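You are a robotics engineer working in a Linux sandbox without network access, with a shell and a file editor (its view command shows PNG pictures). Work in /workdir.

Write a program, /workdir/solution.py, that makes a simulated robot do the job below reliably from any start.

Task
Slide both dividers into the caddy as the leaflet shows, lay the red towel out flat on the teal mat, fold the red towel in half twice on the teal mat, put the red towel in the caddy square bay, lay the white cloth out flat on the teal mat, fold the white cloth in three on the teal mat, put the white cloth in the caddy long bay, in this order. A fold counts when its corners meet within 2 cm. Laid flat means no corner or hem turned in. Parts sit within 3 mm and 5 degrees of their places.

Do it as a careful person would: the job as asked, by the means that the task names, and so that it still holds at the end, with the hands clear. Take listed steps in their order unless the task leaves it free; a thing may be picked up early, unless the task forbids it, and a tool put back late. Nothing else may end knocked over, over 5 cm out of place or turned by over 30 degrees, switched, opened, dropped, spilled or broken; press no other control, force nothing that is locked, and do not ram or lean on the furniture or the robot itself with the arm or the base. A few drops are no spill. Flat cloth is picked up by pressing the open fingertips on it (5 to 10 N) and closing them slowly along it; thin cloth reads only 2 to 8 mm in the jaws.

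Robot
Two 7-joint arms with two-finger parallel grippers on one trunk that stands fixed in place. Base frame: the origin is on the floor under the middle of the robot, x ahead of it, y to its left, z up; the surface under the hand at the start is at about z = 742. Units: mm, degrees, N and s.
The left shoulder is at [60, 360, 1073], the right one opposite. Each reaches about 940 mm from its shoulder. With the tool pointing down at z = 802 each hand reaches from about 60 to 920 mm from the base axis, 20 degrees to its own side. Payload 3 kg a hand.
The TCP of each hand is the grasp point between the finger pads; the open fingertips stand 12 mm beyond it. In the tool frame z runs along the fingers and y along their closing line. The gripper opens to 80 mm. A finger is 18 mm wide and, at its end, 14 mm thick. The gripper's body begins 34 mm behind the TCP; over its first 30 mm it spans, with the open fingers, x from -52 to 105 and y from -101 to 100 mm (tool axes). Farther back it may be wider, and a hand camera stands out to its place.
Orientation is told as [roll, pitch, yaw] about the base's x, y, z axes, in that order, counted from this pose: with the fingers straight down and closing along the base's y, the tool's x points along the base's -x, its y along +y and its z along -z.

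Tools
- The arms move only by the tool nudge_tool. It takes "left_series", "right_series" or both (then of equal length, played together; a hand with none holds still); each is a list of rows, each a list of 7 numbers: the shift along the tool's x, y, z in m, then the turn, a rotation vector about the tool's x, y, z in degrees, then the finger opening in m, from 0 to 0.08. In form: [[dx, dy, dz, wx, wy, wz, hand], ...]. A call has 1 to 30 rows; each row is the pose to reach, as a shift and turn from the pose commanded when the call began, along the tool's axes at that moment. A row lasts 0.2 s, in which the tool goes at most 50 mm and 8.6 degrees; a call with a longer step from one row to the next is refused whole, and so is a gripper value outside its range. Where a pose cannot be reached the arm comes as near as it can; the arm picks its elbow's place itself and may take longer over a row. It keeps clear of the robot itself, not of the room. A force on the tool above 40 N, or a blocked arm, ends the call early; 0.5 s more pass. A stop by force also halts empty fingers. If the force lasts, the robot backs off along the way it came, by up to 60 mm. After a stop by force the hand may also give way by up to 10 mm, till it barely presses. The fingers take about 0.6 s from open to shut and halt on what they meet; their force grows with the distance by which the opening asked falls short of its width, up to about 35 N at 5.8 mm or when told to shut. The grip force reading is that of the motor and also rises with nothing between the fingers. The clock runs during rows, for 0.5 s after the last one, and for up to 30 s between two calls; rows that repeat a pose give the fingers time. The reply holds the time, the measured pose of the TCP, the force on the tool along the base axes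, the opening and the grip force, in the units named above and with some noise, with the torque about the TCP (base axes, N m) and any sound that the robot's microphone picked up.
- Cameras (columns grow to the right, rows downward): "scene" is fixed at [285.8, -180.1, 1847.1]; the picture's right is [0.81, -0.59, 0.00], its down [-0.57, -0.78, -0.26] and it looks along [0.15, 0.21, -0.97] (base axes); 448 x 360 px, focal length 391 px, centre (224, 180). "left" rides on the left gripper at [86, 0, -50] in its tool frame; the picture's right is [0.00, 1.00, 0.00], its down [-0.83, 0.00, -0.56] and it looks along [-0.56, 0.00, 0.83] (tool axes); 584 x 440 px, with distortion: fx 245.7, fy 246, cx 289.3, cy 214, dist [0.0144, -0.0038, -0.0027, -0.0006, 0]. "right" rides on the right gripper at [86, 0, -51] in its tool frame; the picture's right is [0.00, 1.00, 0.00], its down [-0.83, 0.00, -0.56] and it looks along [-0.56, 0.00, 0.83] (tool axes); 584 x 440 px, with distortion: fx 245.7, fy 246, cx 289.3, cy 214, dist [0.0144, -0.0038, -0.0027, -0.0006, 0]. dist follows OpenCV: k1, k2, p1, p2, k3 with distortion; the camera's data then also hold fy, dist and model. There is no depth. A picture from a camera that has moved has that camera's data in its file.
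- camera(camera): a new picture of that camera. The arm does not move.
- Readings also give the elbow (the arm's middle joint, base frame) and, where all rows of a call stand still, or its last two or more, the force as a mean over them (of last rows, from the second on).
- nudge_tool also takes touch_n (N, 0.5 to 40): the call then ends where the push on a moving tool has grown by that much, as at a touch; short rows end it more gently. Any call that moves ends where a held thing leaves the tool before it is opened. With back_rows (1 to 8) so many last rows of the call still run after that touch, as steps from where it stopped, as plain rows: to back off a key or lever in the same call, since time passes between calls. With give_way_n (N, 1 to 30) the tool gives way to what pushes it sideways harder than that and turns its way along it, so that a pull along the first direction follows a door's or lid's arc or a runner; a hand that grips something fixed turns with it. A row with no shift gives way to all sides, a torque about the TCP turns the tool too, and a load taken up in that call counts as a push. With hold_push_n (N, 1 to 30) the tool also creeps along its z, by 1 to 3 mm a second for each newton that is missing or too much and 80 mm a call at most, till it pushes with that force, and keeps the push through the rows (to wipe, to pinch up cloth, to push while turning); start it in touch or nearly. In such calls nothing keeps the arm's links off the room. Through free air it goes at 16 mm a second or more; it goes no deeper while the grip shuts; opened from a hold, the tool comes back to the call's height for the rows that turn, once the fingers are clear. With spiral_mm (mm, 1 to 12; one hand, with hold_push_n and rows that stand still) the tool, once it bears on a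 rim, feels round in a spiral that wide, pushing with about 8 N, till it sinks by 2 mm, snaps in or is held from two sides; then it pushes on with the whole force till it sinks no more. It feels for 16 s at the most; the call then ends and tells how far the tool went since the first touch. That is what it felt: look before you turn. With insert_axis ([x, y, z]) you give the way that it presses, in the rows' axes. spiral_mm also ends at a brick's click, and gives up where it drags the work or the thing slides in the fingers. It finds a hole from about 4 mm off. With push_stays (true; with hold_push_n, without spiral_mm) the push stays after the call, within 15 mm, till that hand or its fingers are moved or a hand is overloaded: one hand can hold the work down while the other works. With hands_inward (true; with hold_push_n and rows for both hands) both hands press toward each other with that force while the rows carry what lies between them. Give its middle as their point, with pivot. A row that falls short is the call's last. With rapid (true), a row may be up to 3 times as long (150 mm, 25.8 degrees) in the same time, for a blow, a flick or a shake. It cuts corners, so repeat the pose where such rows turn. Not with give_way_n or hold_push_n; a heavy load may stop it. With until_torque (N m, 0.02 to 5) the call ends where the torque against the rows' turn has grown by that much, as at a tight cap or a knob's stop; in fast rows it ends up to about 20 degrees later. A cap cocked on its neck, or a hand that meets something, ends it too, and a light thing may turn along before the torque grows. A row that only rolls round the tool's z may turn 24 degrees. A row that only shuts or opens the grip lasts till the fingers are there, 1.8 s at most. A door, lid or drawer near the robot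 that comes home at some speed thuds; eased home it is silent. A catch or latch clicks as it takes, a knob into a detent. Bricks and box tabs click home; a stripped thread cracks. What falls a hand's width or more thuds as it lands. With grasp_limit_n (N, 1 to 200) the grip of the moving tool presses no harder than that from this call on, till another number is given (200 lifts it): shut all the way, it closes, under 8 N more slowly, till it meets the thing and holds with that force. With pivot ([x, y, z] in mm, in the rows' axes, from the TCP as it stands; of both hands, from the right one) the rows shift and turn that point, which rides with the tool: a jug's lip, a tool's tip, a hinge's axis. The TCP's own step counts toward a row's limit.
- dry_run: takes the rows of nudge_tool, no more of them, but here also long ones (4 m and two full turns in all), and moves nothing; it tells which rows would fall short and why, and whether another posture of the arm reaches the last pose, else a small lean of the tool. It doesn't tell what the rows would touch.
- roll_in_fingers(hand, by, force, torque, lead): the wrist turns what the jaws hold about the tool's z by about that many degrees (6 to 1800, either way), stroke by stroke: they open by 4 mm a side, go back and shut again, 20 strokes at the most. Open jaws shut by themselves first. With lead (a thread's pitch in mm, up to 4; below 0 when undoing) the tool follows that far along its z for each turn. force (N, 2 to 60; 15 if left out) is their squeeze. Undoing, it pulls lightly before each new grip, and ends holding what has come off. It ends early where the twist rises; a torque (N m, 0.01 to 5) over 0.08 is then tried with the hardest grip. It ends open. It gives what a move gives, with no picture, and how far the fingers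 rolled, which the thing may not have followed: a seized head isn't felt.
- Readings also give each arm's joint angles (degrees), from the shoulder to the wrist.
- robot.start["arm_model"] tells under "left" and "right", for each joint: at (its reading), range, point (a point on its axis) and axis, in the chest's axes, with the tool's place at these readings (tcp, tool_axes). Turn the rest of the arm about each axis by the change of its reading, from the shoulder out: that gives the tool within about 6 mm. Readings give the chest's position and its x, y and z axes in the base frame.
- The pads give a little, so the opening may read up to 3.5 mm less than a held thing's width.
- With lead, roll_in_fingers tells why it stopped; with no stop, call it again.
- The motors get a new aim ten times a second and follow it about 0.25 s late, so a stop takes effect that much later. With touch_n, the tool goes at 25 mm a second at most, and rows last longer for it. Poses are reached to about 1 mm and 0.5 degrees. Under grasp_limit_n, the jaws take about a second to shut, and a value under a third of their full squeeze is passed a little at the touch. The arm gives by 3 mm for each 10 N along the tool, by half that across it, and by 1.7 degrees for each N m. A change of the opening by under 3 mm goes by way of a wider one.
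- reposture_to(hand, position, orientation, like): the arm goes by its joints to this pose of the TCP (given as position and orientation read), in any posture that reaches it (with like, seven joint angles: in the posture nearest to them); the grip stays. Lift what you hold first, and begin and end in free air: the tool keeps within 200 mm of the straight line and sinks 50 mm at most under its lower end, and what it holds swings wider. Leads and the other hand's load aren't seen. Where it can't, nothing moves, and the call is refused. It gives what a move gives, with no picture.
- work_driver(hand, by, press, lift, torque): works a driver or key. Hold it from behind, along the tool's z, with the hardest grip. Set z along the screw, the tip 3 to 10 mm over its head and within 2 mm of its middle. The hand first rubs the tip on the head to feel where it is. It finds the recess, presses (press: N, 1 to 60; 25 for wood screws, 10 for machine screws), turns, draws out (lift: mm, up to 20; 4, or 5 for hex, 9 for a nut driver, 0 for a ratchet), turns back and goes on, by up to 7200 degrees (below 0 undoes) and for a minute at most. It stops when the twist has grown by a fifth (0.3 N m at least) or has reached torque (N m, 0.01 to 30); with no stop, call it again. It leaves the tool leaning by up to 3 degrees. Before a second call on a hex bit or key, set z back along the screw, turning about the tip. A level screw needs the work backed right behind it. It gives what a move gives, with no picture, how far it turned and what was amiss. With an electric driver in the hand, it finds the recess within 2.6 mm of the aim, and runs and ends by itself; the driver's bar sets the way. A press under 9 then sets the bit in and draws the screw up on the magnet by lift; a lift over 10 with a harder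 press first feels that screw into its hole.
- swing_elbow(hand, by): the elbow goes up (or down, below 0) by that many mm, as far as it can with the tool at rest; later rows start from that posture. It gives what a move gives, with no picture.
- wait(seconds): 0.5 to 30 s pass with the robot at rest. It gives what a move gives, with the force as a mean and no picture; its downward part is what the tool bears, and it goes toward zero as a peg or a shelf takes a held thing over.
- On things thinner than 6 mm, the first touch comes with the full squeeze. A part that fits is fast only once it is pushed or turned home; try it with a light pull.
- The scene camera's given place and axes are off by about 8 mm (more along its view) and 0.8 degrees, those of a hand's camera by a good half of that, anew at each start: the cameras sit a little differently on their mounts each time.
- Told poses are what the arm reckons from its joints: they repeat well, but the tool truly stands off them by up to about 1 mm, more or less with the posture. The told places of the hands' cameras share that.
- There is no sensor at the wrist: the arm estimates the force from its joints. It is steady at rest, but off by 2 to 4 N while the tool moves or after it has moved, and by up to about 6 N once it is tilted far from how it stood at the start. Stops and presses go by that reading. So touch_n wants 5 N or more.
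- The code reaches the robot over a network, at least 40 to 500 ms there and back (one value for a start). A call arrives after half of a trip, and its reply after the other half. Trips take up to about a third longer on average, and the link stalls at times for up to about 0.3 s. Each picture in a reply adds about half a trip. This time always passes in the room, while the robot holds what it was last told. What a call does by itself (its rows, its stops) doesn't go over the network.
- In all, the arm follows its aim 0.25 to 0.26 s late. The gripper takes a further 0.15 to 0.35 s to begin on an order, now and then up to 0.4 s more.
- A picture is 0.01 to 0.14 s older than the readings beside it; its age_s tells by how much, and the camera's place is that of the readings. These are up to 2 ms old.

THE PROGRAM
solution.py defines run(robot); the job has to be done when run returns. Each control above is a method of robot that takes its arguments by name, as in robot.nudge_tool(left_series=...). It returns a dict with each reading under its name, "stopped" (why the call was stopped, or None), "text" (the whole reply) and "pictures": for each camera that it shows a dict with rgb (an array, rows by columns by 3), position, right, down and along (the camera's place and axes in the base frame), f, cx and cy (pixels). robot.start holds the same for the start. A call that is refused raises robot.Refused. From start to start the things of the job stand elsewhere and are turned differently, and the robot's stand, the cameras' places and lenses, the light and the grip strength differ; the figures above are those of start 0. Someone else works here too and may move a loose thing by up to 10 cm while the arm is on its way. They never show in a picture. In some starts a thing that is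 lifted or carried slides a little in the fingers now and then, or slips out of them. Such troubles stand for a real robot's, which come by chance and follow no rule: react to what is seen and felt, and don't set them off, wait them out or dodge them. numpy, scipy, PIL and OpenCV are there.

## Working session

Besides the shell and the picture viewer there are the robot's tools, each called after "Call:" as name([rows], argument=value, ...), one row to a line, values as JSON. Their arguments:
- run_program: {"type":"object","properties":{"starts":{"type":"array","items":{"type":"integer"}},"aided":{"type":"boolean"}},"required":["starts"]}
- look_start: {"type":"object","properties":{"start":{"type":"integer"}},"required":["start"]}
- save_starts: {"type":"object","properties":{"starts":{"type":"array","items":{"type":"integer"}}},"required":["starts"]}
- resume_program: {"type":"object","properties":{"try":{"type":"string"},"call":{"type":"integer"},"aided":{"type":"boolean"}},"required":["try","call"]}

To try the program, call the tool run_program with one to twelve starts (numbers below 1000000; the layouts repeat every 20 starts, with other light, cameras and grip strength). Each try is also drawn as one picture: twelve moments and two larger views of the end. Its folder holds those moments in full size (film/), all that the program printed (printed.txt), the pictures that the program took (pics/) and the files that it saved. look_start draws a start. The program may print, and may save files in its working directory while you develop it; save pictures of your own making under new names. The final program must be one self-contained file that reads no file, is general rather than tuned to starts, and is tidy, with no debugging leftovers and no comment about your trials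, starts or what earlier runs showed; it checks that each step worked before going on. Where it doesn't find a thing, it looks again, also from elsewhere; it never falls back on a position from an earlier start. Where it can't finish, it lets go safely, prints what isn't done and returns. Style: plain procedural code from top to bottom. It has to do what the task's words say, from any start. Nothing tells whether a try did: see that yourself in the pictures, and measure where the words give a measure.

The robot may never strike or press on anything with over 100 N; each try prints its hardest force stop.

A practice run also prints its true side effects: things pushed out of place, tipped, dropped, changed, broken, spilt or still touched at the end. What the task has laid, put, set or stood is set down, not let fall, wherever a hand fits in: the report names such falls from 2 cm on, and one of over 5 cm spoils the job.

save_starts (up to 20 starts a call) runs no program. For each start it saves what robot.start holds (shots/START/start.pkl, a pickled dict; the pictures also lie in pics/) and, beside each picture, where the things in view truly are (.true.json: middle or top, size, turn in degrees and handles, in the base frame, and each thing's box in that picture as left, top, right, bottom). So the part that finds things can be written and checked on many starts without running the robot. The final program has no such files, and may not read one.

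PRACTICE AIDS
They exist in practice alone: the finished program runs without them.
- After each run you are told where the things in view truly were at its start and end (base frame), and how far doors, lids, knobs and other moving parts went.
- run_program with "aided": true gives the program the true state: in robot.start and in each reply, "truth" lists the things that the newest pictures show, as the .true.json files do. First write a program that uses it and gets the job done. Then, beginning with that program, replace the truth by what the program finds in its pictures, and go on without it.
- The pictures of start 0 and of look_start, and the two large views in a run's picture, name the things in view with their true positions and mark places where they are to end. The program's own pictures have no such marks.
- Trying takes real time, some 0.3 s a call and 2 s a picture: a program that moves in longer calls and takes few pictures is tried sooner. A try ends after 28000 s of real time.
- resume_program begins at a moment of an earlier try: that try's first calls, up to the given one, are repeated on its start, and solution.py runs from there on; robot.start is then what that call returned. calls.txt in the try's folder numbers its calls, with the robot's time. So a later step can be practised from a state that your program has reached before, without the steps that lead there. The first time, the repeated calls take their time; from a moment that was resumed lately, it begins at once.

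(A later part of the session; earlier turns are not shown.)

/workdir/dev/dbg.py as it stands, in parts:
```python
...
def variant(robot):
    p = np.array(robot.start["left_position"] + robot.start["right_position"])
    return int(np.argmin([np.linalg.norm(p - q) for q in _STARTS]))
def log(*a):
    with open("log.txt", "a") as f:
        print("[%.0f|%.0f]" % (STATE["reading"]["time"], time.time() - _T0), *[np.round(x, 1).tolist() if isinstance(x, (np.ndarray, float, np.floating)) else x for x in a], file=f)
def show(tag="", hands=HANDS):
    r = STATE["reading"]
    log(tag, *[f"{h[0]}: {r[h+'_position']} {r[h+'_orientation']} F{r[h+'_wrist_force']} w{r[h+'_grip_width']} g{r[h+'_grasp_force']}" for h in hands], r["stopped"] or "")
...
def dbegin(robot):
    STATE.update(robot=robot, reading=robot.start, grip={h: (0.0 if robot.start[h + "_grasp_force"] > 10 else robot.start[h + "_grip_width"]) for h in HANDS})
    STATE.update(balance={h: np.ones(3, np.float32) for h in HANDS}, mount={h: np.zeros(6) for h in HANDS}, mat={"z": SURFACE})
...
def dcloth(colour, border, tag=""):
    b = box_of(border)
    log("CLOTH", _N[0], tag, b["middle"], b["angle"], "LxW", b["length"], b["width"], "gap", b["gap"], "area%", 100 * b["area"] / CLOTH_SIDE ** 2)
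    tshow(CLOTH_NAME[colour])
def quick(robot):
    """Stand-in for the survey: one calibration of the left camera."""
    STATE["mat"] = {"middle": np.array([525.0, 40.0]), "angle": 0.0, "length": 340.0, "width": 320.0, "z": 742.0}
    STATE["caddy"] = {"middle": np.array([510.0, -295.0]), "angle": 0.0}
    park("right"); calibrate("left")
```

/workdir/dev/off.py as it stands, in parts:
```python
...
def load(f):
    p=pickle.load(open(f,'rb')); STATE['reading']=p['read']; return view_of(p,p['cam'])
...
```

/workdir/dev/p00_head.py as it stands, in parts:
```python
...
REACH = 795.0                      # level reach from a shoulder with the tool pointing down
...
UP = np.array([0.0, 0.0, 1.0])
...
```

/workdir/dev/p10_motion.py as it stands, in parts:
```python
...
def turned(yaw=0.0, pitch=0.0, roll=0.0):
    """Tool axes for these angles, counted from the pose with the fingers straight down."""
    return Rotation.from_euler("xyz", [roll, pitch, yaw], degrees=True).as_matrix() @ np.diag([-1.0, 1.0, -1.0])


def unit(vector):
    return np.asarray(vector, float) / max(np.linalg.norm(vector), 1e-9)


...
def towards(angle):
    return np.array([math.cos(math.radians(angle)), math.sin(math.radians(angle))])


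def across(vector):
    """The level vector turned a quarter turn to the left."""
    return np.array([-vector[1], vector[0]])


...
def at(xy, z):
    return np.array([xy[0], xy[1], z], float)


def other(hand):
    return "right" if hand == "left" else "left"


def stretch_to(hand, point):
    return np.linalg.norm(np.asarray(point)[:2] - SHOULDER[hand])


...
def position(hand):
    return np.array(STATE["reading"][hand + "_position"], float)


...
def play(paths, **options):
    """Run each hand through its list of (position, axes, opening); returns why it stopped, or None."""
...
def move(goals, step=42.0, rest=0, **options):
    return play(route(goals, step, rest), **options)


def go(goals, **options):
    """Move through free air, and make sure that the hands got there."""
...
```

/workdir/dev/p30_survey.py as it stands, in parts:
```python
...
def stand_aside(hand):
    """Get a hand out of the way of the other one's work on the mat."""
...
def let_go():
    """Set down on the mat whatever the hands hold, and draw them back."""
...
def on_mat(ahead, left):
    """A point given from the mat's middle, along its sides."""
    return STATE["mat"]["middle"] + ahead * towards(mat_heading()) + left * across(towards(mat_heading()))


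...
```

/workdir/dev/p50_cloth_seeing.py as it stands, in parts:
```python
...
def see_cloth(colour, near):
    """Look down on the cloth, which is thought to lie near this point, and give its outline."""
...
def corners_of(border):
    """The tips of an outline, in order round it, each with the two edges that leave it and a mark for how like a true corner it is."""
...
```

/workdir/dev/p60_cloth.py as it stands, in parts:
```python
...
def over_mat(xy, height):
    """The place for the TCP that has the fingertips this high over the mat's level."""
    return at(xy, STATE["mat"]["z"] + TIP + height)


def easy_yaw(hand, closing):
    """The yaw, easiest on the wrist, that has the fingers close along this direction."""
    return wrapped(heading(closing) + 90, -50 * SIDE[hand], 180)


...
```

View /workdir/v/a.png

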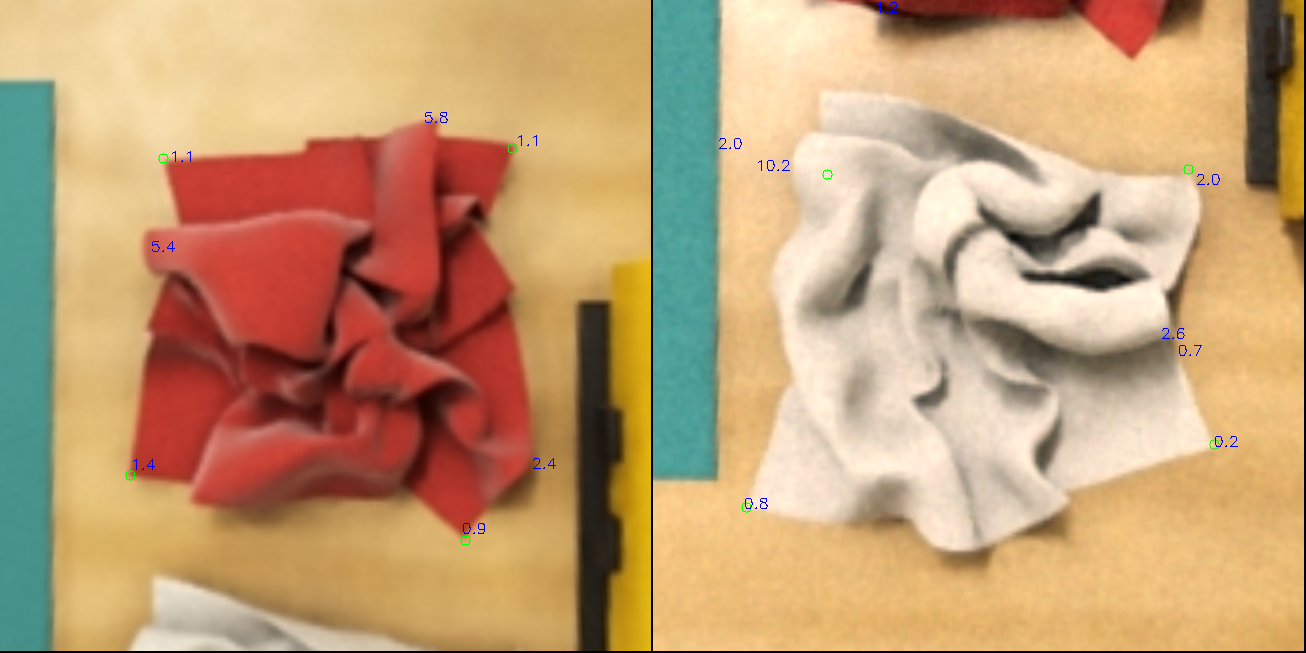

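```bash
cd /workdir/dev; cat p30_survey.py | sed -n 1,75p; cat mk.sh
```

```text
# ---------------------------------------------------------------- the bench, the mat and the caddy

def park(*hands):
    """Raise the hands and draw them back to their own sides."""
    goals = {}
    for hand in hands:
        raised = at(position(hand), max(position(hand)[2], STATE["mat"]["z"] + 150))
        goals[hand] = [(raised,), (np.array([380.0, 500.0 * SIDE[hand], STATE["mat"]["z"] + 290]), turned(),
                                   None if holding(hand) else 80.0)]
    if any(np.linalg.norm(position(hand) - points[-1][0]) > 10 for hand, points in goals.items()):
        move(goals)


def stand_aside(hand):
    """Get a hand out of the way of the other one's work on the mat."""
    place = position(hand)
    if place[1] * SIDE[hand] < 300:
        height = max(place[2], STATE["mat"]["z"] + 130)
        move({hand: [(at(place, height),), (np.array([400.0, 400.0 * SIDE[hand], max(height, STATE["mat"]["z"] + 240)]),
                                            turned(-45 * SIDE[hand]))]})


def let_go():
    """Set down on the mat whatever the hands hold, and draw them back."""
    for hand in HANDS:
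        if holding(hand):
            if not holding(other(hand)):
                park(other(hand))
                over = at(STATE["mat"]["middle"], max(position(hand)[2], STATE["mat"]["z"] + 150))
                move({hand: [(at(position(hand), over[2]),), (over, turned())]})
            lowering = {each: (at(position(each), STATE["mat"]["z"] + TIP + 6),) for each in HANDS if holding(each)}
            move(lowering, step=5.0, touch_n=8)
            set_grip({each: 40.0 for each in lowering}, 2)
    park(*HANDS)


def look_down(hand, xy, height, yaw=0.0):
    """A picture from that high over a point of the bench."""
    go({hand: (*camera_pose(at(xy, STATE["mat"]["z"] + height), yaw, 24.0), 80.0)}, rest=1)
    return look(hand)


def search(finder, what, hands=HANDS):
    """Look over the bench, from one place after another, until the finder gives something."""
    for x, y, height in ((520, 290, 450), (500, 130, 480), (650, 400, 480), (400, 480, 420)):
        for hand in (hand for hand in hands if not holding(hand)):
            if abs(position(other(hand))[1]) < 380 and y < 250:
                park(other(hand))
            found = finder(look_down(hand, (x, y * SIDE[hand]), height))
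            if found is not None:
                return found
    raise Trouble(f"the {what} was not found")


def spot_mat(view):
    chart = plan(view, STATE["mat"]["z"], view["place"], 600, 2.0)
    for part in blobs(colour_mask(chart["rgb"], "teal"), 10000)[:1]:
        middle, angle, length, width = box_round(outline(chart, part))
        if width > 0.75 * MAT_SIZE[1]:
            return {"middle": middle, "angle": angle, "length": length, "width": width, "z": STATE["mat"]["z"]}
    return None


def calibrate(hand):
    """Find how the hand's camera truly sits, and the mat's place and height, from views of the mat's edges."""
    mat = STATE["mat"]
    views = []
    for ahead, height, yaw, pitch in ((0, 350, -75 * SIDE[hand], 24), (0, 350, 75 * SIDE[hand], 24),
                                      (-140, 220, 0, -3), (35, 260, 0, 36)):
        go({hand: camera_pose(at(mat["middle"] + [ahead, 0], mat["z"] + height), yaw, pitch)}, rest=1)
        views.append(look(hand))
    guess = np.array([0, 0, 0, 0, 0, 0, *mat["middle"], mat["angle"], mat["length"], mat["width"], mat["z"]], float)
    for reach in (22, 6, 2.5):
#!/bin/bash
cd /workdir/dev; cat p[0-8][0-9]_*.py dbg.py $@ > ../solution.py; python3 -m py_compile ../solution.py; date
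```

```bash
cd /workdir/dev; cat > e9.py <<'E'
def stroke(hand, start, end, push, tilt, slow):
    way = unit(end - start)
    pose = Rotation.from_rotvec(-tilt * at(across(way), 0), degrees=True).as_matrix() @ turned(easy_yaw(hand, way))
    go({hand: [(at(position(hand), max(position(hand)[2], over_mat(start, 90)[2])),), (over_mat(start, 90), pose, 0.0), (over_mat(start, 32),)]}, rest=1)
    move({hand: (over_mat(start, 7), pose)}, step=5.0, touch_n=10)
    if slow:
        move({hand: (over_mat(start, 0), pose)}, step=1.2, touch_n=5)
    show("down", [hand])
    why = play({hand: [(position(hand), pose, 0.0)] * 4}, hold_push_n=push)
    show("pressed", [hand])
    count = math.ceil(np.linalg.norm(end - start) / 9)
    z = position(hand)[2]
    why = play({hand: [(at(start + (end - start) * s, z), pose, 0.0) for s in np.linspace(0, 1, count + 1)]}, hold_push_n=push)
    show("dragged", [hand])
    move({hand: (position(hand) + 60 * UP,)}, step=20.0)

def run(robot):
    dbegin(robot); v=variant(robot)
    col=('red','white')[v%2]; k=v//2
    push=(4,7)[k%2]; tilt,slow=((0,0),(8,0),(0,1))[k//2]
    log(col,push,tilt,slow)
    try:
        quick(robot)
        near=np.array([450.0,310.0]) if col=='red' else np.array([620.0,300.0])
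        for n in range(10):
            b=see_cloth(col,near); near=b.mean(axis=0); dcloth(col,b)
            cs=corners_of(b); opts=[]
            for ang in (45,135,225,315):
                d=towards(ang)
                c=max(cs,key=lambda c:(c['tip']-near)@d-8*c['flaw']-20*c['inward']@d)
                shift=on_mat(-15,10)+d*178-c['tip']
                if shift@d>0: opts.append((np.linalg.norm(shift)*(0.3+unit(shift)@d),c,shift))
            _,c,shift=max(opts,key=lambda o:o[0])
            shift=unit(shift)*min(np.linalg.norm(shift)+4,130)
            s=c['tip']+20*c['inward']
            hand='left' if min(stretch_to('left',s),stretch_to('left',s+shift))<REACH and max(stretch_to('left',s),stretch_to('left',s+shift))<REACH-10 else 'right'
            stand_aside(other(hand))
            log('DRAW',hand,c['tip'],c['flaw'],shift)
            try: stroke(hand,s,s+shift,push,tilt,slow)
            except Trouble as t: log('TROUBLE',t); let_go()
            near=near+shift/3
        b=see_cloth(col,near); dcloth(col,b)
    except Trouble as t:
        print('FAILED',t)
E
./mk.sh e9.py
```

```text
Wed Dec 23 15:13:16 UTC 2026
```

Call:
run_program(starts=[0,1,2,3,4,5,6,7,8,9,10,11], aided=true)

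```text
start 0: the program ran to its end; ended at 160 s after 81 calls; force stops 10, the hardest at 57 N; side effects: none; picture: runs/010_start0/film.png
truly, at the start (base frame, mm): long divider middle [510.0, 476.0, 769.0], turned -90.0 degrees; short divider middle [510.0, 417.0, 769.0], turned -90.0 degrees; red towel middle [449.0, 309.0, 756.0], its own corners [[382.0, 377.0, 753.0], [386.0, 242.0, 742.0], [508.0, 230.0, 749.0], [533.0, 359.0, 741.0]], 31% lying open; teal mat top [525.0, 40.0, 742.0], turned -90.0 degrees; caddy square bay top [457.0, -232.0, 744.0], turned -90.0 degrees; white cloth middle [624.0, 300.0, 755.0], its own corners [[575.0, 381.0, 741.0], [577.0, 242.0, 741.0], [705.0, 211.0, 741.0], [681.0, 391.0, 741.0]], 36% lying open; caddy long bay top [510.0, -382.0, 744.0], turned -90.0 degrees; caddy middle [510.0, -295.0, 760.0], turned -90.0 degrees; leaflet middle [883.0, -29.0, 873.0], turned -98.0 degrees
truly, at the end (base frame, mm): long divider middle [510.0, 476.0, 769.0], turned -90.0 degrees; short divider middle [510.0, 417.0, 769.0], turned -90.0 degrees; red towel middle [452.0, 302.0, 754.0], its own corners [[382.0, 377.0, 754.0], [381.0, 243.0, 742.0], [530.0, 201.0, 743.0], [538.0, 358.0, 741.0]], 40% lying open; teal mat top [525.0, 40.0, 742.0], turned -90.0 degrees; caddy square bay top [457.0, -232.0, 744.0], turned -90.0 degrees; white cloth middle [624.0, 300.0, 755.0], its own corners [[575.0, 381.0, 741.0], [577.0, 242.0, 741.0], [705.0, 211.0, 741.0], [681.0, 391.0, 741.0]], 36% lying open; caddy long bay top [510.0, -382.0, 744.0], turned -90.0 degrees; caddy middle [510.0, -295.0, 760.0], turned -90.0 degrees

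start 1: the program ran to its end; ended at 174 s after 81 calls; force stops 6, the hardest at 56 N; side effects: none; picture: runs/010_start1/film.png
truly, at the start (base frame, mm): long divider middle [510.0, 476.0, 769.0], turned -90.0 degrees; short divider middle [510.0, 417.0, 769.0], turned -90.0 degrees; red towel middle [449.0, 310.0, 756.0], its own corners [[382.0, 377.0, 753.0], [386.0, 243.0, 742.0], [508.0, 230.0, 749.0], [533.0, 359.0, 741.0]], 31% lying open; teal mat top [525.0, 40.0, 742.0], turned -90.0 degrees; caddy square bay top [458.0, -232.0, 744.0], turned -90.0 degrees; white cloth middle [624.0, 300.0, 755.0], its own corners [[575.0, 381.0, 741.0], [577.0, 242.0, 741.0], [705.0, 212.0, 741.0], [681.0, 391.0, 741.0]], 36% lying open; caddy long bay top [510.0, -382.0, 744.0], turned -90.0 degrees; caddy middle [510.0, -295.0, 760.0], turned -90.0 degrees; leaflet middle [869.0, -161.0, 873.0], turned -82.0 degrees; stock carton middle [915.0, 500.0, 795.0], turned -94.0 degrees
truly, at the end (base frame, mm): long divider middle [510.0, 476.0, 769.0], turned -90.0 degrees; short divider middle [510.0, 417.0, 769.0], turned -90.0 degrees; red towel middle [448.0, 304.0, 755.0], its own corners [[382.0, 377.0, 753.0], [385.0, 243.0, 742.0], [492.0, 199.0, 746.0], [540.0, 354.0, 741.0]], 35% lying open; teal mat top [525.0, 40.0, 742.0], turned -90.0 degrees; caddy square bay top [458.0, -232.0, 744.0], turned -90.0 degrees; white cloth middle [599.0, 279.0, 752.0], its own corners [[576.0, 402.0, 741.0], [549.0, 204.0, 743.0], [682.0, 205.0, 742.0], [678.0, 390.0, 741.0]], 55% lying open; caddy long bay top [510.0, -382.0, 744.0], turned -90.0 degrees; caddy middle [510.0, -295.0, 760.0], turned -90.0 degrees; stock carton middle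 [915.0, 500.0, 795.0], turned -94.0 degrees

start 2: the program ran to its end; ended at 140 s after 81 calls; force stops 10, the hardest at 54 N; side effects: none; picture: runs/010_start2/film.png
truly, at the start (base frame, mm): long divider middle [510.0, 476.0, 769.0], turned -90.0 degrees; short divider middle [510.0, 417.0, 769.0], turned -90.0 degrees; red towel middle [449.0, 310.0, 756.0], its own corners [[382.0, 377.0, 753.0], [386.0, 243.0, 742.0], [508.0, 230.0, 749.0], [533.0, 359.0, 741.0]], 31% lying open; teal mat top [525.0, 40.0, 742.0], turned -90.0 degrees; caddy square bay top [458.0, -232.0, 744.0], turned -90.0 degrees; white cloth middle [624.0, 300.0, 755.0], its own corners [[575.0, 381.0, 741.0], [577.0, 242.0, 741.0], [705.0, 212.0, 741.0], [681.0, 391.0, 741.0]], 36% lying open; caddy long bay top [510.0, -382.0, 744.0], turned -90.0 degrees; caddy middle [510.0, -295.0, 760.0], turned -90.0 degrees
truly, at the end (base frame, mm): long divider middle [510.0, 476.0, 769.0], turned -90.0 degrees; short divider middle [510.0, 417.0, 769.0], turned -90.0 degrees; red towel middle [452.0, 302.0, 754.0], its own corners [[382.0, 377.0, 754.0], [381.0, 243.0, 742.0], [535.0, 201.0, 744.0], [538.0, 358.0, 741.0]], 40% lying open; teal mat top [525.0, 40.0, 742.0], turned -90.0 degrees; caddy square bay top [458.0, -232.0, 744.0], turned -90.0 degrees; white cloth middle [624.0, 300.0, 755.0], its own corners [[575.0, 381.0, 741.0], [577.0, 242.0, 741.0], [705.0, 212.0, 741.0], [681.0, 391.0, 741.0]], 36% lying open; caddy long bay top [510.0, -382.0, 744.0], turned -90.0 degrees; caddy middle [510.0, -295.0, 760.0], turned -90.0 degrees; leaflet middle [861.0, 28.0, 873.0], turned -104.0 degrees

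start 3: the program ran to its end; ended at 151 s after 93 calls; force stops 11, the hardest at 61 N; side effects: none; picture: runs/010_start3/film.png
truly, at the start (base frame, mm): long divider middle [510.0, 476.0, 769.0], turned -90.0 degrees; short divider middle [510.0, 417.0, 769.0], turned -90.0 degrees; red towel middle [449.0, 309.0, 756.0], its own corners [[382.0, 377.0, 753.0], [386.0, 242.0, 742.0], [508.0, 230.0, 749.0], [533.0, 359.0, 741.0]], 31% lying open; teal mat top [525.0, 40.0, 742.0], turned -90.0 degrees; caddy square bay top [457.0, -232.0, 744.0], turned -90.0 degrees; white cloth middle [624.0, 300.0, 755.0], its own corners [[575.0, 381.0, 741.0], [577.0, 242.0, 741.0], [705.0, 211.0, 741.0], [681.0, 391.0, 741.0]], 36% lying open; caddy long bay top [510.0, -382.0, 744.0], turned -90.0 degrees; caddy middle [510.0, -295.0, 760.0], turned -90.0 degrees; leaflet middle [865.0, 2.0, 873.0], turned -102.0 degrees; stock carton middle [915.0, 500.0, 795.0], turned -94.0 degrees
truly, at the end (base frame, mm): long divider middle [510.0, 476.0, 769.0], turned -90.0 degrees; short divider middle [510.0, 417.0, 769.0], turned -90.0 degrees; red towel middle [450.0, 310.0, 755.0], its own corners [[381.0, 377.0, 753.0], [385.0, 242.0, 742.0], [520.0, 234.0, 746.0], [534.0, 359.0, 741.0]], 32% lying open; teal mat top [525.0, 40.0, 742.0], turned -90.0 degrees; caddy square bay top [457.0, -232.0, 744.0], turned -90.0 degrees; white cloth middle [609.0, 286.0, 753.0], its own corners [[576.0, 401.0, 741.0], [555.0, 202.0, 741.0], [698.0, 200.0, 741.0], [680.0, 392.0, 741.0]], 50% lying open; caddy long bay top [510.0, -382.0, 744.0], turned -90.0 degrees; caddy middle [510.0, -295.0, 760.0], turned -90.0 degrees; stock carton middle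 [915.0, 500.0, 795.0], turned -94.0 degrees; leaflet middle [865.0, 2.0, 873.0], turned -102.0 degrees

start 4: the program ran to its end; ended at 176 s after 82 calls; force stops 2, the hardest at 40 N; side effects: none; picture: runs/010_start4/film.png
truly, at the start (base frame, mm): long divider middle [510.0, 476.0, 769.0], turned -90.0 degrees; short divider middle [510.0, 417.0, 769.0], turned -90.0 degrees; red towel middle [449.0, 310.0, 756.0], its own corners [[382.0, 377.0, 753.0], [386.0, 243.0, 742.0], [508.0, 230.0, 749.0], [533.0, 359.0, 741.0]], 31% lying open; teal mat top [525.0, 40.0, 742.0], turned -90.0 degrees; caddy square bay top [458.0, -232.0, 744.0], turned -90.0 degrees; white cloth middle [624.0, 300.0, 755.0], its own corners [[575.0, 381.0, 741.0], [577.0, 242.0, 741.0], [705.0, 212.0, 741.0], [681.0, 391.0, 741.0]], 36% lying open; caddy long bay top [510.0, -382.0, 744.0], turned -90.0 degrees; caddy middle [510.0, -295.0, 760.0], turned -90.0 degrees
truly, at the end (base frame, mm): long divider middle [510.0, 476.0, 769.0], turned -90.0 degrees; short divider middle [510.0, 417.0, 769.0], turned -90.0 degrees; red towel middle [480.0, 118.0, 751.0], its own corners [[345.0, 78.0, 746.0], [435.0, 132.0, 743.0], [602.0, 10.0, 746.0], [526.0, 255.0, 741.0]], 54% lying open; teal mat top [525.0, 40.0, 742.0], turned -90.0 degrees; caddy square bay top [458.0, -232.0, 744.0], turned -90.0 degrees; white cloth middle [627.0, 294.0, 754.0], its own corners [[575.0, 385.0, 741.0], [592.0, 224.0, 741.0], [708.0, 203.0, 741.0], [679.0, 393.0, 741.0]], 38% lying open; caddy long bay top [510.0, -382.0, 744.0], turned -90.0 degrees; caddy middle [510.0, -295.0, 760.0], turned -90.0 degrees; leaflet middle [881.0, -134.0, 873.0], turned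 -95.0 degrees

start 5: the program ran to its end; ended at 176 s after 81 calls; force stops 0; side effects: none; picture: runs/010_start5/film.png
truly, at the start (base frame, mm): long divider middle [510.0, 476.0, 769.0], turned -90.0 degrees; short divider middle [510.0, 417.0, 769.0], turned -90.0 degrees; red towel middle [449.0, 310.0, 756.0], its own corners [[382.0, 377.0, 753.0], [386.0, 243.0, 742.0], [508.0, 230.0, 749.0], [533.0, 359.0, 741.0]], 31% lying open; teal mat top [525.0, 40.0, 742.0], turned -90.0 degrees; caddy square bay top [458.0, -232.0, 744.0], turned -90.0 degrees; white cloth middle [624.0, 300.0, 755.0], its own corners [[575.0, 381.0, 741.0], [577.0, 242.0, 741.0], [705.0, 212.0, 741.0], [681.0, 391.0, 741.0]], 36% lying open; caddy long bay top [510.0, -382.0, 744.0], turned -90.0 degrees; caddy middle [510.0, -295.0, 760.0], turned -90.0 degrees; leaflet middle [880.0, 42.0, 873.0], turned -87.0 degrees
truly, at the end (base frame, mm): long divider middle [510.0, 476.0, 769.0], turned -90.0 degrees; short divider middle [510.0, 417.0, 769.0], turned -90.0 degrees; red towel middle [450.0, 309.0, 756.0], its own corners [[382.0, 377.0, 753.0], [386.0, 243.0, 742.0], [505.0, 224.0, 746.0], [538.0, 355.0, 741.0]], 32% lying open; teal mat top [525.0, 40.0, 742.0], turned -90.0 degrees; caddy square bay top [458.0, -232.0, 744.0], turned -90.0 degrees; white cloth middle [494.0, 89.0, 751.0], its own corners [[592.0, 218.0, 741.0], [499.0, 177.0, 743.0], [472.0, 65.0, 767.0], [579.0, -21.0, 743.0]], 55% lying open; caddy long bay top [510.0, -382.0, 744.0], turned -90.0 degrees; caddy middle [510.0, -295.0, 760.0], turned -90.0 degrees; leaflet middle [880.0, 42.0, 873.0], turned -87.0 degrees

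start 6: the program ran to its end; ended at 150 s after 81 calls; force stops 11, the hardest at 40 N; side effects: none; picture: runs/010_start6/film.png
truly, at the start (base frame, mm): long divider middle [510.0, 476.0, 769.0], turned -90.0 degrees; short divider middle [510.0, 417.0, 769.0], turned -90.0 degrees; red towel middle [449.0, 309.0, 756.0], its own corners [[382.0, 377.0, 753.0], [386.0, 242.0, 742.0], [508.0, 230.0, 749.0], [533.0, 359.0, 741.0]], 31% lying open; teal mat top [525.0, 40.0, 742.0], turned -90.0 degrees; caddy square bay top [457.0, -232.0, 744.0], turned -90.0 degrees; white cloth middle [624.0, 300.0, 755.0], its own corners [[575.0, 381.0, 741.0], [577.0, 242.0, 741.0], [705.0, 211.0, 741.0], [681.0, 391.0, 741.0]], 36% lying open; caddy long bay top [510.0, -382.0, 744.0], turned -90.0 degrees; leaflet middle [825.0, 55.0, 873.0], turned -90.0 degrees; caddy middle [510.0, -295.0, 760.0], turned -90.0 degrees
truly, at the end (base frame, mm): long divider middle [510.0, 476.0, 769.0], turned -90.0 degrees; short divider middle [510.0, 417.0, 769.0], turned -90.0 degrees; red towel middle [483.0, 164.0, 746.0], its own corners [[374.0, 309.0, 749.0], [425.0, 155.0, 743.0], [593.0, 23.0, 745.0], [575.0, 279.0, 741.0]], 82% lying open; teal mat top [525.0, 40.0, 742.0], turned -90.0 degrees; caddy square bay top [457.0, -232.0, 744.0], turned -90.0 degrees; white cloth middle [627.0, 287.0, 754.0], its own corners [[573.0, 388.0, 741.0], [597.0, 198.0, 745.0], [715.0, 200.0, 741.0], [680.0, 392.0, 741.0]], 43% lying open; caddy long bay top [510.0, -382.0, 744.0], turned -90.0 degrees; leaflet middle [825.0, 55.0, 873.0], turned -90.0 degrees; caddy middle [510.0, -295.0, 760.0], turned -90.0 degrees

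start 7: the program ran to its end; ended at 205 s after 81 calls; force stops 0; side effects: none; picture: runs/010_start7/film.png
truly, at the start (base frame, mm): long divider middle [510.0, 476.0, 769.0], turned -90.0 degrees; short divider middle [510.0, 417.0, 769.0], turned -90.0 degrees; red towel middle [449.0, 309.0, 756.0], its own corners [[382.0, 377.0, 753.0], [386.0, 242.0, 742.0], [508.0, 230.0, 749.0], [533.0, 359.0, 741.0]], 31% lying open; teal mat top [525.0, 40.0, 742.0], turned -90.0 degrees; caddy square bay top [457.0, -232.0, 744.0], turned -90.0 degrees; white cloth middle [624.0, 300.0, 755.0], its own corners [[575.0, 381.0, 741.0], [577.0, 242.0, 741.0], [705.0, 211.0, 741.0], [681.0, 391.0, 741.0]], 36% lying open; caddy long bay top [510.0, -382.0, 744.0], turned -90.0 degrees; caddy middle [510.0, -295.0, 760.0], turned -90.0 degrees; leaflet middle [831.0, -100.0, 873.0], turned -90.0 degrees
truly, at the end (base frame, mm): long divider middle [510.0, 476.0, 769.0], turned -90.0 degrees; short divider middle [510.0, 417.0, 769.0], turned -90.0 degrees; red towel middle [449.0, 307.0, 755.0], its own corners [[381.0, 377.0, 753.0], [383.0, 243.0, 742.0], [501.0, 212.0, 744.0], [540.0, 353.0, 741.0]], 34% lying open; teal mat top [525.0, 40.0, 742.0], turned -90.0 degrees; caddy square bay top [457.0, -232.0, 744.0], turned -90.0 degrees; white cloth middle [540.0, 23.0, 752.0], its own corners [[427.0, 147.0, 743.0], [478.0, -65.0, 759.0], [612.0, -40.0, 762.0], [631.0, 126.0, 743.0]], 59% lying open; caddy long bay top [510.0, -382.0, 744.0], turned -90.0 degrees; leaflet middle [831.0, -100.0, 873.0], turned -90.0 degrees; caddy middle [510.0, -295.0, 760.0], turned -90.0 degrees

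start 8: the program ran to its end; ended at 176 s after 91 calls; force stops 10, the hardest at 57 N; side effects: none; picture: runs/010_start8/film.png
truly, at the start (base frame, mm): long divider middle [510.0, 476.0, 769.0], turned -90.0 degrees; short divider middle [510.0, 417.0, 769.0], turned -90.0 degrees; red towel middle [449.0, 310.0, 756.0], its own corners [[382.0, 377.0, 753.0], [386.0, 243.0, 742.0], [508.0, 230.0, 749.0], [533.0, 359.0, 741.0]], 31% lying open; teal mat top [525.0, 40.0, 742.0], turned -90.0 degrees; caddy square bay top [458.0, -232.0, 744.0], turned -90.0 degrees; white cloth middle [624.0, 300.0, 755.0], its own corners [[575.0, 381.0, 741.0], [577.0, 242.0, 741.0], [705.0, 212.0, 741.0], [681.0, 391.0, 741.0]], 36% lying open; caddy long bay top [510.0, -382.0, 744.0], turned -90.0 degrees; caddy middle [510.0, -295.0, 760.0], turned -90.0 degrees
truly, at the end (base frame, mm): long divider middle [510.0, 476.0, 769.0], turned -90.0 degrees; short divider middle [510.0, 417.0, 769.0], turned -90.0 degrees; red towel middle [452.0, 302.0, 754.0], its own corners [[382.0, 377.0, 754.0], [381.0, 243.0, 742.0], [529.0, 203.0, 744.0], [537.0, 358.0, 741.0]], 40% lying open; teal mat top [525.0, 40.0, 742.0], turned -90.0 degrees; caddy square bay top [458.0, -232.0, 744.0], turned -90.0 degrees; white cloth middle [624.0, 300.0, 755.0], its own corners [[575.0, 381.0, 741.0], [577.0, 242.0, 741.0], [705.0, 212.0, 741.0], [681.0, 391.0, 741.0]], 36% lying open; caddy long bay top [510.0, -382.0, 744.0], turned -90.0 degrees; caddy middle [510.0, -295.0, 760.0], turned -90.0 degrees; leaflet middle [836.0, -9.0, 873.0], turned -96.0 degrees

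start 9: the program ran to its end; ended at 180 s after 91 calls; force stops 6, the hardest at 60 N; side effects: none; picture: runs/010_start9/film.png
truly, at the start (base frame, mm): long divider middle [510.0, 476.0, 769.0], turned -90.0 degrees; short divider middle [510.0, 417.0, 769.0], turned -90.0 degrees; red towel middle [449.0, 309.0, 756.0], its own corners [[382.0, 377.0, 753.0], [386.0, 242.0, 742.0], [508.0, 230.0, 749.0], [533.0, 359.0, 741.0]], 31% lying open; teal mat top [525.0, 40.0, 742.0], turned -90.0 degrees; caddy square bay top [457.0, -232.0, 744.0], turned -90.0 degrees; white cloth middle [624.0, 300.0, 755.0], its own corners [[575.0, 381.0, 741.0], [577.0, 242.0, 741.0], [705.0, 211.0, 741.0], [681.0, 391.0, 741.0]], 36% lying open; caddy long bay top [510.0, -382.0, 744.0], turned -90.0 degrees; leaflet middle [867.0, -61.0, 873.0], turned -94.0 degrees; caddy middle [510.0, -295.0, 760.0], turned -90.0 degrees
truly, at the end (base frame, mm): long divider middle [510.0, 476.0, 769.0], turned -90.0 degrees; short divider middle [510.0, 417.0, 769.0], turned -90.0 degrees; red towel middle [448.0, 304.0, 755.0], its own corners [[382.0, 377.0, 753.0], [386.0, 242.0, 742.0], [503.0, 201.0, 746.0], [538.0, 356.0, 741.0]], 36% lying open; teal mat top [525.0, 40.0, 742.0], turned -90.0 degrees; caddy square bay top [457.0, -232.0, 744.0], turned -90.0 degrees; white cloth middle [609.0, 286.0, 753.0], its own corners [[575.0, 401.0, 741.0], [553.0, 203.0, 741.0], [698.0, 200.0, 741.0], [680.0, 392.0, 741.0]], 50% lying open; caddy long bay top [510.0, -382.0, 744.0], turned -90.0 degrees; caddy middle [510.0, -295.0, 760.0], turned -90.0 degrees; stock carton middle [915.0, 500.0, 795.0], turned -94.0 degrees; leaflet middle [867.0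, -61.0, 873.0], turned -94.0 degrees

start 10: the program ran to its end; ended at 178 s after 91 calls; force stops 10, the hardest at 51 N; side effects: none; picture: runs/010_start10/film.png
truly, at the start (base frame, mm): long divider middle [510.0, 476.0, 769.0], turned -90.0 degrees; short divider middle [510.0, 417.0, 769.0], turned -90.0 degrees; red towel middle [449.0, 309.0, 756.0], its own corners [[382.0, 377.0, 753.0], [386.0, 242.0, 742.0], [508.0, 230.0, 749.0], [533.0, 359.0, 741.0]], 31% lying open; teal mat top [525.0, 40.0, 742.0], turned -90.0 degrees; caddy square bay top [457.0, -232.0, 744.0], turned -90.0 degrees; white cloth middle [624.0, 300.0, 755.0], its own corners [[575.0, 381.0, 741.0], [577.0, 242.0, 741.0], [705.0, 211.0, 741.0], [681.0, 391.0, 741.0]], 36% lying open; caddy long bay top [510.0, -382.0, 744.0], turned -90.0 degrees; caddy middle [510.0, -295.0, 760.0], turned -90.0 degrees; stock carton middle [915.0, 500.0, 795.0], turned -94.0 degrees
truly, at the end (base frame, mm): long divider middle [510.0, 476.0, 769.0], turned -90.0 degrees; short divider middle [510.0, 417.0, 769.0], turned -90.0 degrees; red towel middle [492.0, 263.0, 751.0], its own corners [[386.0, 361.0, 754.0], [381.0, 219.0, 742.0], [520.0, 181.0, 743.0], [573.0, 335.0, 741.0]], 49% lying open; teal mat top [525.0, 40.0, 742.0], turned -90.0 degrees; caddy square bay top [457.0, -232.0, 744.0], turned -90.0 degrees; white cloth middle [630.0, 290.0, 754.0], its own corners [[576.0, 383.0, 741.0], [587.0, 215.0, 741.0], [717.0, 197.0, 741.0], [677.0, 394.0, 741.0]], 40% lying open; caddy long bay top [510.0, -382.0, 744.0], turned -90.0 degrees; caddy middle [510.0, -295.0, 760.0], turned -90.0 degrees

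start 11: the program ran to its end; ended at 189 s after 91 calls; force stops 7, the hardest at 55 N; side effects: none; picture: runs/010_start11/film.png
truly, at the start (base frame, mm): long divider middle [510.0, 476.0, 769.0], turned -90.0 degrees; short divider middle [510.0, 417.0, 769.0], turned -90.0 degrees; red towel middle [449.0, 310.0, 756.0], its own corners [[382.0, 377.0, 753.0], [386.0, 243.0, 742.0], [508.0, 230.0, 749.0], [533.0, 359.0, 741.0]], 31% lying open; teal mat top [525.0, 40.0, 742.0], turned -90.0 degrees; caddy square bay top [458.0, -232.0, 744.0], turned -90.0 degrees; white cloth middle [624.0, 300.0, 755.0], its own corners [[575.0, 381.0, 741.0], [577.0, 242.0, 741.0], [705.0, 212.0, 741.0], [681.0, 391.0, 741.0]], 36% lying open; caddy long bay top [510.0, -382.0, 744.0], turned -90.0 degrees; caddy middle [510.0, -295.0, 760.0], turned -90.0 degrees
truly, at the end (base frame, mm): long divider middle [510.0, 476.0, 769.0], turned -90.0 degrees; short divider middle [510.0, 417.0, 769.0], turned -90.0 degrees; red towel middle [447.0, 302.0, 755.0], its own corners [[382.0, 377.0, 753.0], [385.0, 243.0, 742.0], [493.0, 198.0, 743.0], [541.0, 351.0, 741.0]], 35% lying open; teal mat top [525.0, 40.0, 742.0], turned -90.0 degrees; caddy square bay top [458.0, -232.0, 744.0], turned -90.0 degrees; white cloth middle [542.0, 173.0, 751.0], its own corners [[531.0, 316.0, 741.0], [494.0, 123.0, 750.0], [614.0, 93.0, 743.0], [653.0, 273.0, 741.0]], 60% lying open; caddy long bay top [510.0, -382.0, 744.0], turned -90.0 degrees; caddy middle [510.0, -295.0, 760.0], turned -90.0 degrees; stock carton middle [915.0, 500.0, 795.0], turned -94.0 degrees; leaflet middle [816.0, -131.0, 873.0], turned -101.0 degrees
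```

```bash
cd /workdir; S=140 C=11 python3 dev/sheet.py 10 4 5 6 7 11; for s in 5 7 6; do echo == $s; grep -E "down|pressed|dragged|DRAW" runs/010_start$s/log.txt | grep -v look| cut -c1-150 | sed 's/, /,/g' | head -16; done
```

```text
== 5
[22|28] DRAW left [542.3,243.4] 2.5 [-58.0,-116.3]
[27|35] down l: [559.7,252.3,759.8] [-7.9,0.4,-26.9] F[1.4,1.8,-0.4] w0.0 g18.3 
[29|40] pressed l: [559.9,252.3,756.6] [-7.7,-0.4,-26.3] F[0.6,-0.1,4.2] w0.0 g18.3 
[33|52] dragged l: [502.1,136.0,756.1] [-8.2,0.0,-26.2] F[1.0,0.7,-0.3] w0.0 g18.6 
[37|59] DRAW left [467.2,207.5] 7.0 [-37.0,-124.6]
[43|66] down l: [485.7,216.0,759.2] [-7.7,-0.1,-16.8] F[0.4,0.1,0.2] w0.0 g17.1 
[44|70] pressed l: [485.8,215.8,754.2] [-8.3,-0.1,-16.2] F[0.6,0.9,2.0] w0.0 g16.4 
[48|78] dragged l: [447.4,91.3,756.5] [-7.9,0.3,-16.8] F[-0.1,-0.9,-0.8] w0.0 g16.6 
[53|86] DRAW left [521.2,200.0] 3.2 [-58.2,-116.3]
[58|94] down l: [538.7,209.8,758.7] [-7.7,0.1,-26.9] F[0.8,-0.1,0.1] w0.0 g15.3 
[60|99] pressed l: [539.5,209.6,756.8] [-7.9,-0.4,-26.3] F[0.5,0.6,3.4] w0.0 g15.7 
[64|108] dragged l: [478.9,92.9,756.3] [-8.3,-0.1,-26.9] F[1.6,-0.3,0.3] w0.0 g16.3 
[68|116] DRAW left [490.2,198.8] 5.0 [-47.2,-121.1]
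[73|123] down l: [497.2,217.6,759.5] [-8.1,-0.3,-21.5] F[0.8,-0.2,0.2] w0.0 g18.1 
[75|127] pressed l: [497.0,217.3,754.2] [-8.1,0.4,-21.0] F[0.7,1.3,2.9] w0.0 g17.8 
[79|134] dragged l: [449.6,96.3,756.1] [-7.7,0.1,-21.5] F[-0.1,-0.7,0.7] w0.0 g18.0 
== 7
[25|34] DRAW left [542.8,245.9] 2.6 [-57.4,-116.6]
[31|42] down l: [560.9,254.8,760.4] [-8.1,0.1,-26.5] F[0.7,0.0,0.8] w0.0 g32.8 
[33|49] pressed l: [561.6,254.0,756.6] [-7.9,0.0,-26.0] F[-0.3,-0.2,7.5] w0.0 g32.6 
[37|69] dragged l: [503.9,139.3,757.6] [-7.7,-0.2,-26.3] F[2.7,2.7,3.4] w0.0 g32.6 
[42|80] DRAW left [517.0,138.3] 1.6 [-68.5,-110.5]
[49|89] down l: [528.6,155.2,762.9] [-7.7,-0.1,-31.9] F[-0.6,0.5,3.0] w0.0 g32.8 
[50|95] pressed l: [528.2,155.2,758.0] [-8.1,-0.1,-31.4] F[-0.3,0.2,1.2] w0.0 g32.3 
[55|118] dragged l: [459.1,44.5,757.8] [-8.0,-0.2,-31.9] F[3.3,1.8,3.9] w0.0 g32.5 
[60|130] DRAW left [416.9,203.9] 4.0 [-14.9,-129.1]
[66|140] down l: [437.4,204.9,761.0] [-7.8,-0.3,-6.4] F[1.1,-1.2,1.2] w0.0 g30.5 
[68|147] pressed l: [437.2,204.2,756.2] [-8.3,-0.1,-6.9] F[0.2,-1.0,1.1] w0.0 g30.1 
[72|168] dragged l: [422.1,75.4,757.4] [-7.5,0.2,-6.4] F[-1.2,0.8,4.5] w0.0 g30.6 
[77|179] DRAW left [446.3,51.7] 2.0 [-56.8,-116.9]
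[83|190] down l: [464.9,57.8,761.9] [-7.9,0.0,-26.1] F[0.5,-1.1,5.3] w0.0 g32.7 
[85|197] pressed l: [464.7,57.4,759.7] [-8.3,0.0,-25.6] F[1.2,-1.6,3.2] w0.0 g32.5 
[89|209] dragged l: [407.9,-57.2,756.5] [-7.7,-0.1,-26.1] F[1.2,4.5,2.5] w0.0 g32.4 
== 6
[22|31] DRAW left [506.5,229.7] 1.6 [50.9,-119.6]
[26|38] down l: [495.7,246.4,760.8] [-8.1,0.0,23.2] F[0.3,-1.5,-0.6] w0.0 g29.5 
[28|42] pressed l: [497.3,245.9,755.8] [-8.0,-0.4,22.8] F[-2.3,-0.7,9.0] w0.0 g28.5 
[31|53] dragged l: [524.6,178.1,758.0] [-7.6,0.4,23.4] F[0.3,-1.3,-0.9] w0.0 g30.3 stopped in row 12 (left hand): the force on the tool passed i
[34|61] DRAW left [527.5,179.2] 0.7 [51.1,-119.6]
[39|68] down l: [516.8,196.1,759.5] [-7.8,0.1,23.0] F[0.1,0.4,-0.9] w0.0 g29.9 
[41|72] pressed l: [516.9,195.3,758.1] [-8.4,0.0,23.0] F[1.5,0.7,0.6] w0.0 g29.4 
[45|84] dragged l: [567.9,76.5,756.5] [-7.8,-0.2,23.4] F[-1.4,2.2,1.7] w0.0 g29.6 
[49|91] DRAW left [380.3,228.3] 4.6 [1.9,-130.0]
[54|100] down l: [398.8,236.4,760.6] [-7.8,0.0,0.7] F[0.2,-0.9,-0.4] w0.0 g18.8 
[55|104] pressed l: [398.5,235.0,757.0] [-8.2,0.0,1.3] F[-1.0,0.0,6.6] w0.0 g18.2 
[59|121] dragged l: [400.1,107.4,758.5] [-8.0,0.0,0.8] F[-1.4,1.5,-0.2] w0.0 g18.8 
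[63|130] DRAW left [555.7,136.0] 0.4 [46.3,-121.5]
[68|137] down l: [540.9,149.0,760.0] [-8.1,0.2,20.7] F[0.5,0.7,-0.3] w0.0 g21.8 
[69|141] pressed l: [540.9,149.3,757.9] [-7.8,-0.5,21.3] F[-0.4,-1.6,4.4] w0.0 g21.8 
[71|145] dragged l: [540.1,149.7,758.2] [-7.4,-0.4,21.4] F[0.4,0.9,3.3] w0.0 g21.9 stopped in row 2 (left hand): the force on the tool passed it
```

View /workdir/v/a.png

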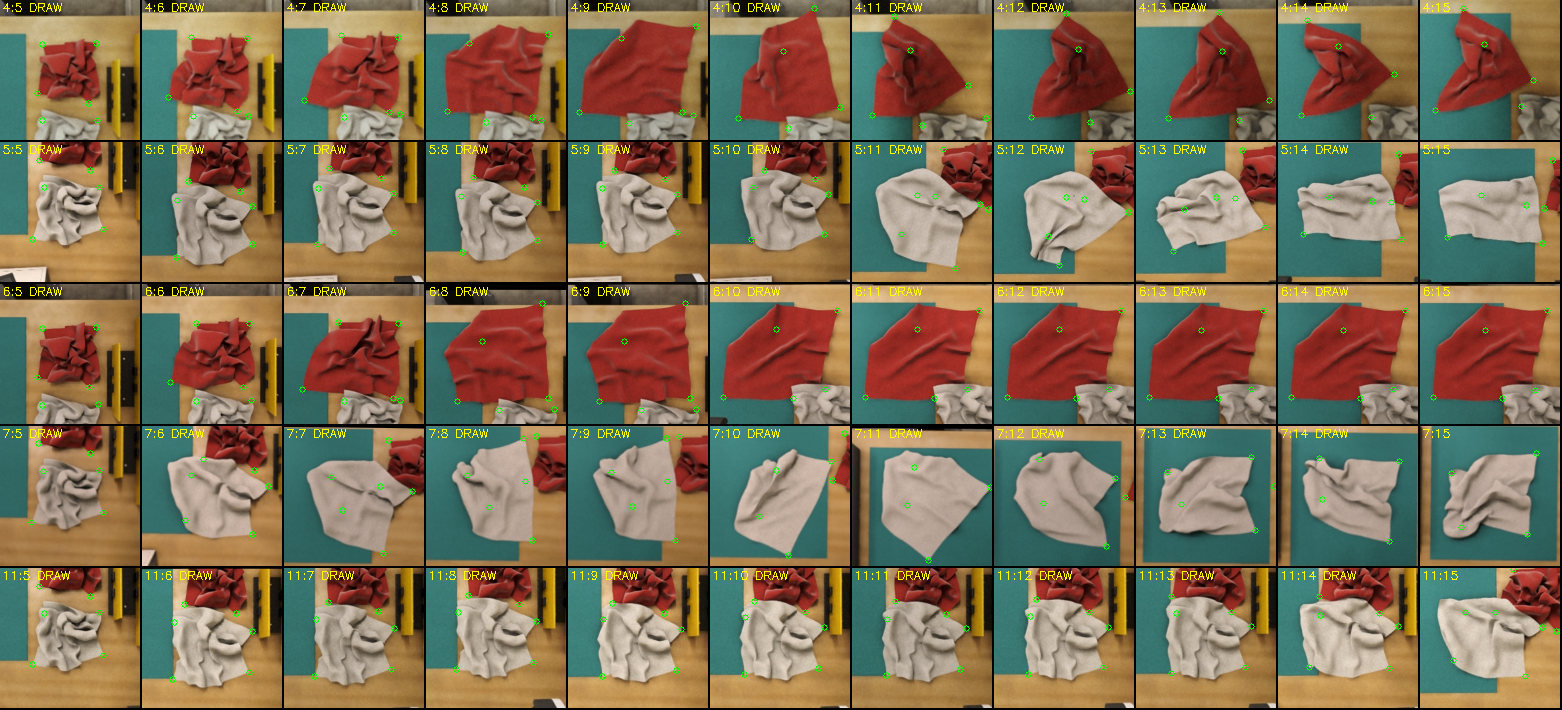

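```bash
cd /workdir; grep -E "down|pressed|dragged" runs/010_start6/log.txt | grep -v look| cut -c1-175 | sed 's/, /,/g' | tail -18; ls runs/010_start6; sed -n 40,46p runs/010_start6/calls.txt | cut -c1-300; python3 - <<'E'
import pickle
p=pickle.load(open('/workdir/runs/010_start6/v012.pkl','rb')); print(p['read'])
E
```

```text
[79|158] down l: [540.5,149.9,760.1] [-8.1,-0.2,21.1] F[0.0,-0.8,-0.2] w0.0 g29.6 
[81|163] pressed l: [540.3,149.0,758.7] [-7.5,0.2,21.4] F[-0.2,0.4,0.0] w0.0 g29.8 stopped in row 4 (left hand): the force on the tool passed its limit at 40 N (the read
[85|181] dragged l: [587.7,28.6,758.3] [-7.8,0.0,20.9] F[-2.0,4.3,4.7] w0.0 g29.5 
[94|195] down l: [381.8,161.5,759.9] [-7.9,0.1,5.6] F[0.9,1.5,0.1] w0.0 g29.3 
[95|200] pressed l: [380.6,162.0,758.8] [-7.6,0.1,5.6] F[-1.2,-0.2,-0.9] w0.0 g30.0 stopped in row 4 (left hand): the force on the tool passed its limit at 40 N (the rea
[97|205] dragged l: [380.7,161.5,757.6] [-7.8,-0.2,6.1] F[-2.8,1.4,9.7] w0.0 g29.4 stopped in row 3 (left hand): the force on the tool passed its limit at 40 N (the read
[106|220] down l: [379.1,158.9,760.0] [-7.7,0.0,6.2] F[0.2,0.4,0.0] w0.0 g28.5 
[108|226] pressed l: [379.0,159.6,758.3] [-8.0,0.1,6.3] F[0.5,0.2,-1.2] w0.0 g29.0 stopped in row 4 (left hand): the force on the tool passed its limit at 40 N (the read
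[109|231] dragged l: [379.3,154.6,757.8] [-7.7,0.1,6.5] F[-5.7,3.0,14.8] w0.0 g28.7 stopped in row 3 (left hand): the force on the tool passed its limit at 40 N (the rea
[118|246] down l: [379.0,158.2,760.0] [-8.0,-0.1,6.4] F[-0.6,0.1,-0.9] w0.0 g29.3 
[120|251] pressed l: [377.9,158.4,758.6] [-7.8,-0.1,6.5] F[-2.1,0.7,1.2] w0.0 g29.7 
[122|257] dragged l: [379.4,156.6,757.7] [-7.3,0.0,6.8] F[0.0,1.6,5.3] w0.0 g29.8 stopped in row 3 (left hand): the force on the tool passed its limit at 40 N (the readi
[131|272] down l: [378.2,158.6,759.8] [-8.0,0.1,6.6] F[-0.7,0.2,-0.3] w0.0 g29.4 
[132|277] pressed l: [378.1,158.4,758.1] [-7.7,0.1,6.3] F[0.6,-0.3,-0.2] w0.0 g29.6 
[133|280] dragged l: [378.0,158.6,757.6] [-7.6,0.1,6.4] F[-1.4,-0.5,8.6] w0.0 g29.4 stopped in row 2 (left hand): the force on the tool passed its limit at 40 N (the rea
[142|295] down l: [378.8,158.4,759.7] [-8.2,-0.1,6.4] F[0.4,0.3,-1.0] w0.0 g29.5 
[144|301] pressed l: [377.2,157.9,758.9] [-7.6,0.2,6.5] F[-0.4,-0.7,0.2] w0.0 g29.5 stopped in row 4 (left hand): the force on the tool passed its limit at 40 N (the rea
[146|306] dragged l: [380.5,146.3,758.4] [-7.5,0.1,6.7] F[0.4,-1.1,0.9] w0.0 g29.2 stopped in row 4 (left hand): the force on the tool passed its limit at 40 N (the read
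calls.txt
film
film.png
log.txt
pics
printed.txt
solution.py
v001.pkl
v002.pkl
v003.pkl
v004.pkl
v005.pkl
v006.pkl
v007.pkl
v008.pkl
v009.pkl
v010.pkl
v011.pkl
v012.pkl
v013.pkl
v014.pkl
v015.pkl
40 77.2 s nudge_tool
41 79.1 s nudge_tool
42 80.9 s nudge_tool
43 84.7 s nudge_tool
44 86.4 s nudge_tool
45 88.9 s nudge_tool
46 89.0 s camera
{'stopped': None, 'text': "time: 113.5\nleft_position: [554.7, 123.8, 1021.0]\nleft_orientation: [-0.1, 24.1, -0.1]\nleft_wrist_force: [-1.0, 0.3, -2.0]\nleft_moment: [-0.05, 0.06, -0.3]\nleft_grip_width: 80.1\nleft_grasp_force: 0.0\nleft_joint angles: [42.9, 17.4, -22.9, 102.0, 14.6, 85.3, 15.2]\nleft_elbow: [204.0, 269.8, 1352.0]\nright_position: [380.0, -499.9, 1032.1]\nright_orientation: [0.0, 0.0, -0.1]\nright_wrist_force: [-0.9, 1.3, 1.1]\nright_moment: [0.14, -0.17, 0.04]\nright_grip_width: 80.1\nright_grasp_force: 0.1\nright_joint angles: [-4.0, -35.0, -19.4, 156.5, -13.0, 57.7, -12.9]\nright_elbow: [-59.0, -379.1, 1375.9]\nleft joints allow a turn about the tool's z of: [230.0, -110.0]\nchest position: [0.1, 0.2, 1073.0]\nchest axes: [[1.0, 0.0, 0.0001], [0.0, 1.0, -0.0001], [-0.0001, 0.0001, 1.0]]\nstops so far: 7, the hardest at 40 N", 'time': 113.5, 'left_position': [554.7, 123.8, 1021.0], 'left_orientation': [-0.1, 24.1, -0.1], 'left_wrist_force': [-1.0, 0.3, -2.0], 'left_moment': [-0.05, 0.06, -0.3], 'left_grip_width': 80.1, 'left_grasp_force': 0.0, 'left_joint angles': [42.9, 17.4, -22.9, 102.0, 14.6, 85.3, 15.2], 'left_elbow': [204.0, 269.8, 1352.0], 'right_position': [380.0, -499.9, 1032.1], 'right_orientation': [0.0, 0.0, -0.1], 'right_wrist_force': [-0.9, 1.3, 1.1], 'right_moment': [0.14, -0.17, 0.04], 'right_grip_width': 80.1, 'right_grasp_force': 0.1, 'right_joint angles': [-4.0, -35.0, -19.4, 156.5, -13.0, 57.7, -12.9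], 'right_elbow': [-59.0, -379.1, 1375.9], "left joints allow a turn about the tool's z of": [230.0, -110.0], 'chest position': [0.1, 0.2, 1073.0], 'chest axes': [[1.0, 0.0, 0.0001], [0.0, 1.0, -0.0001], [-0.0001, 0.0001, 1.0]], 'stops so far': '7, the hardest at 40 N'}
```

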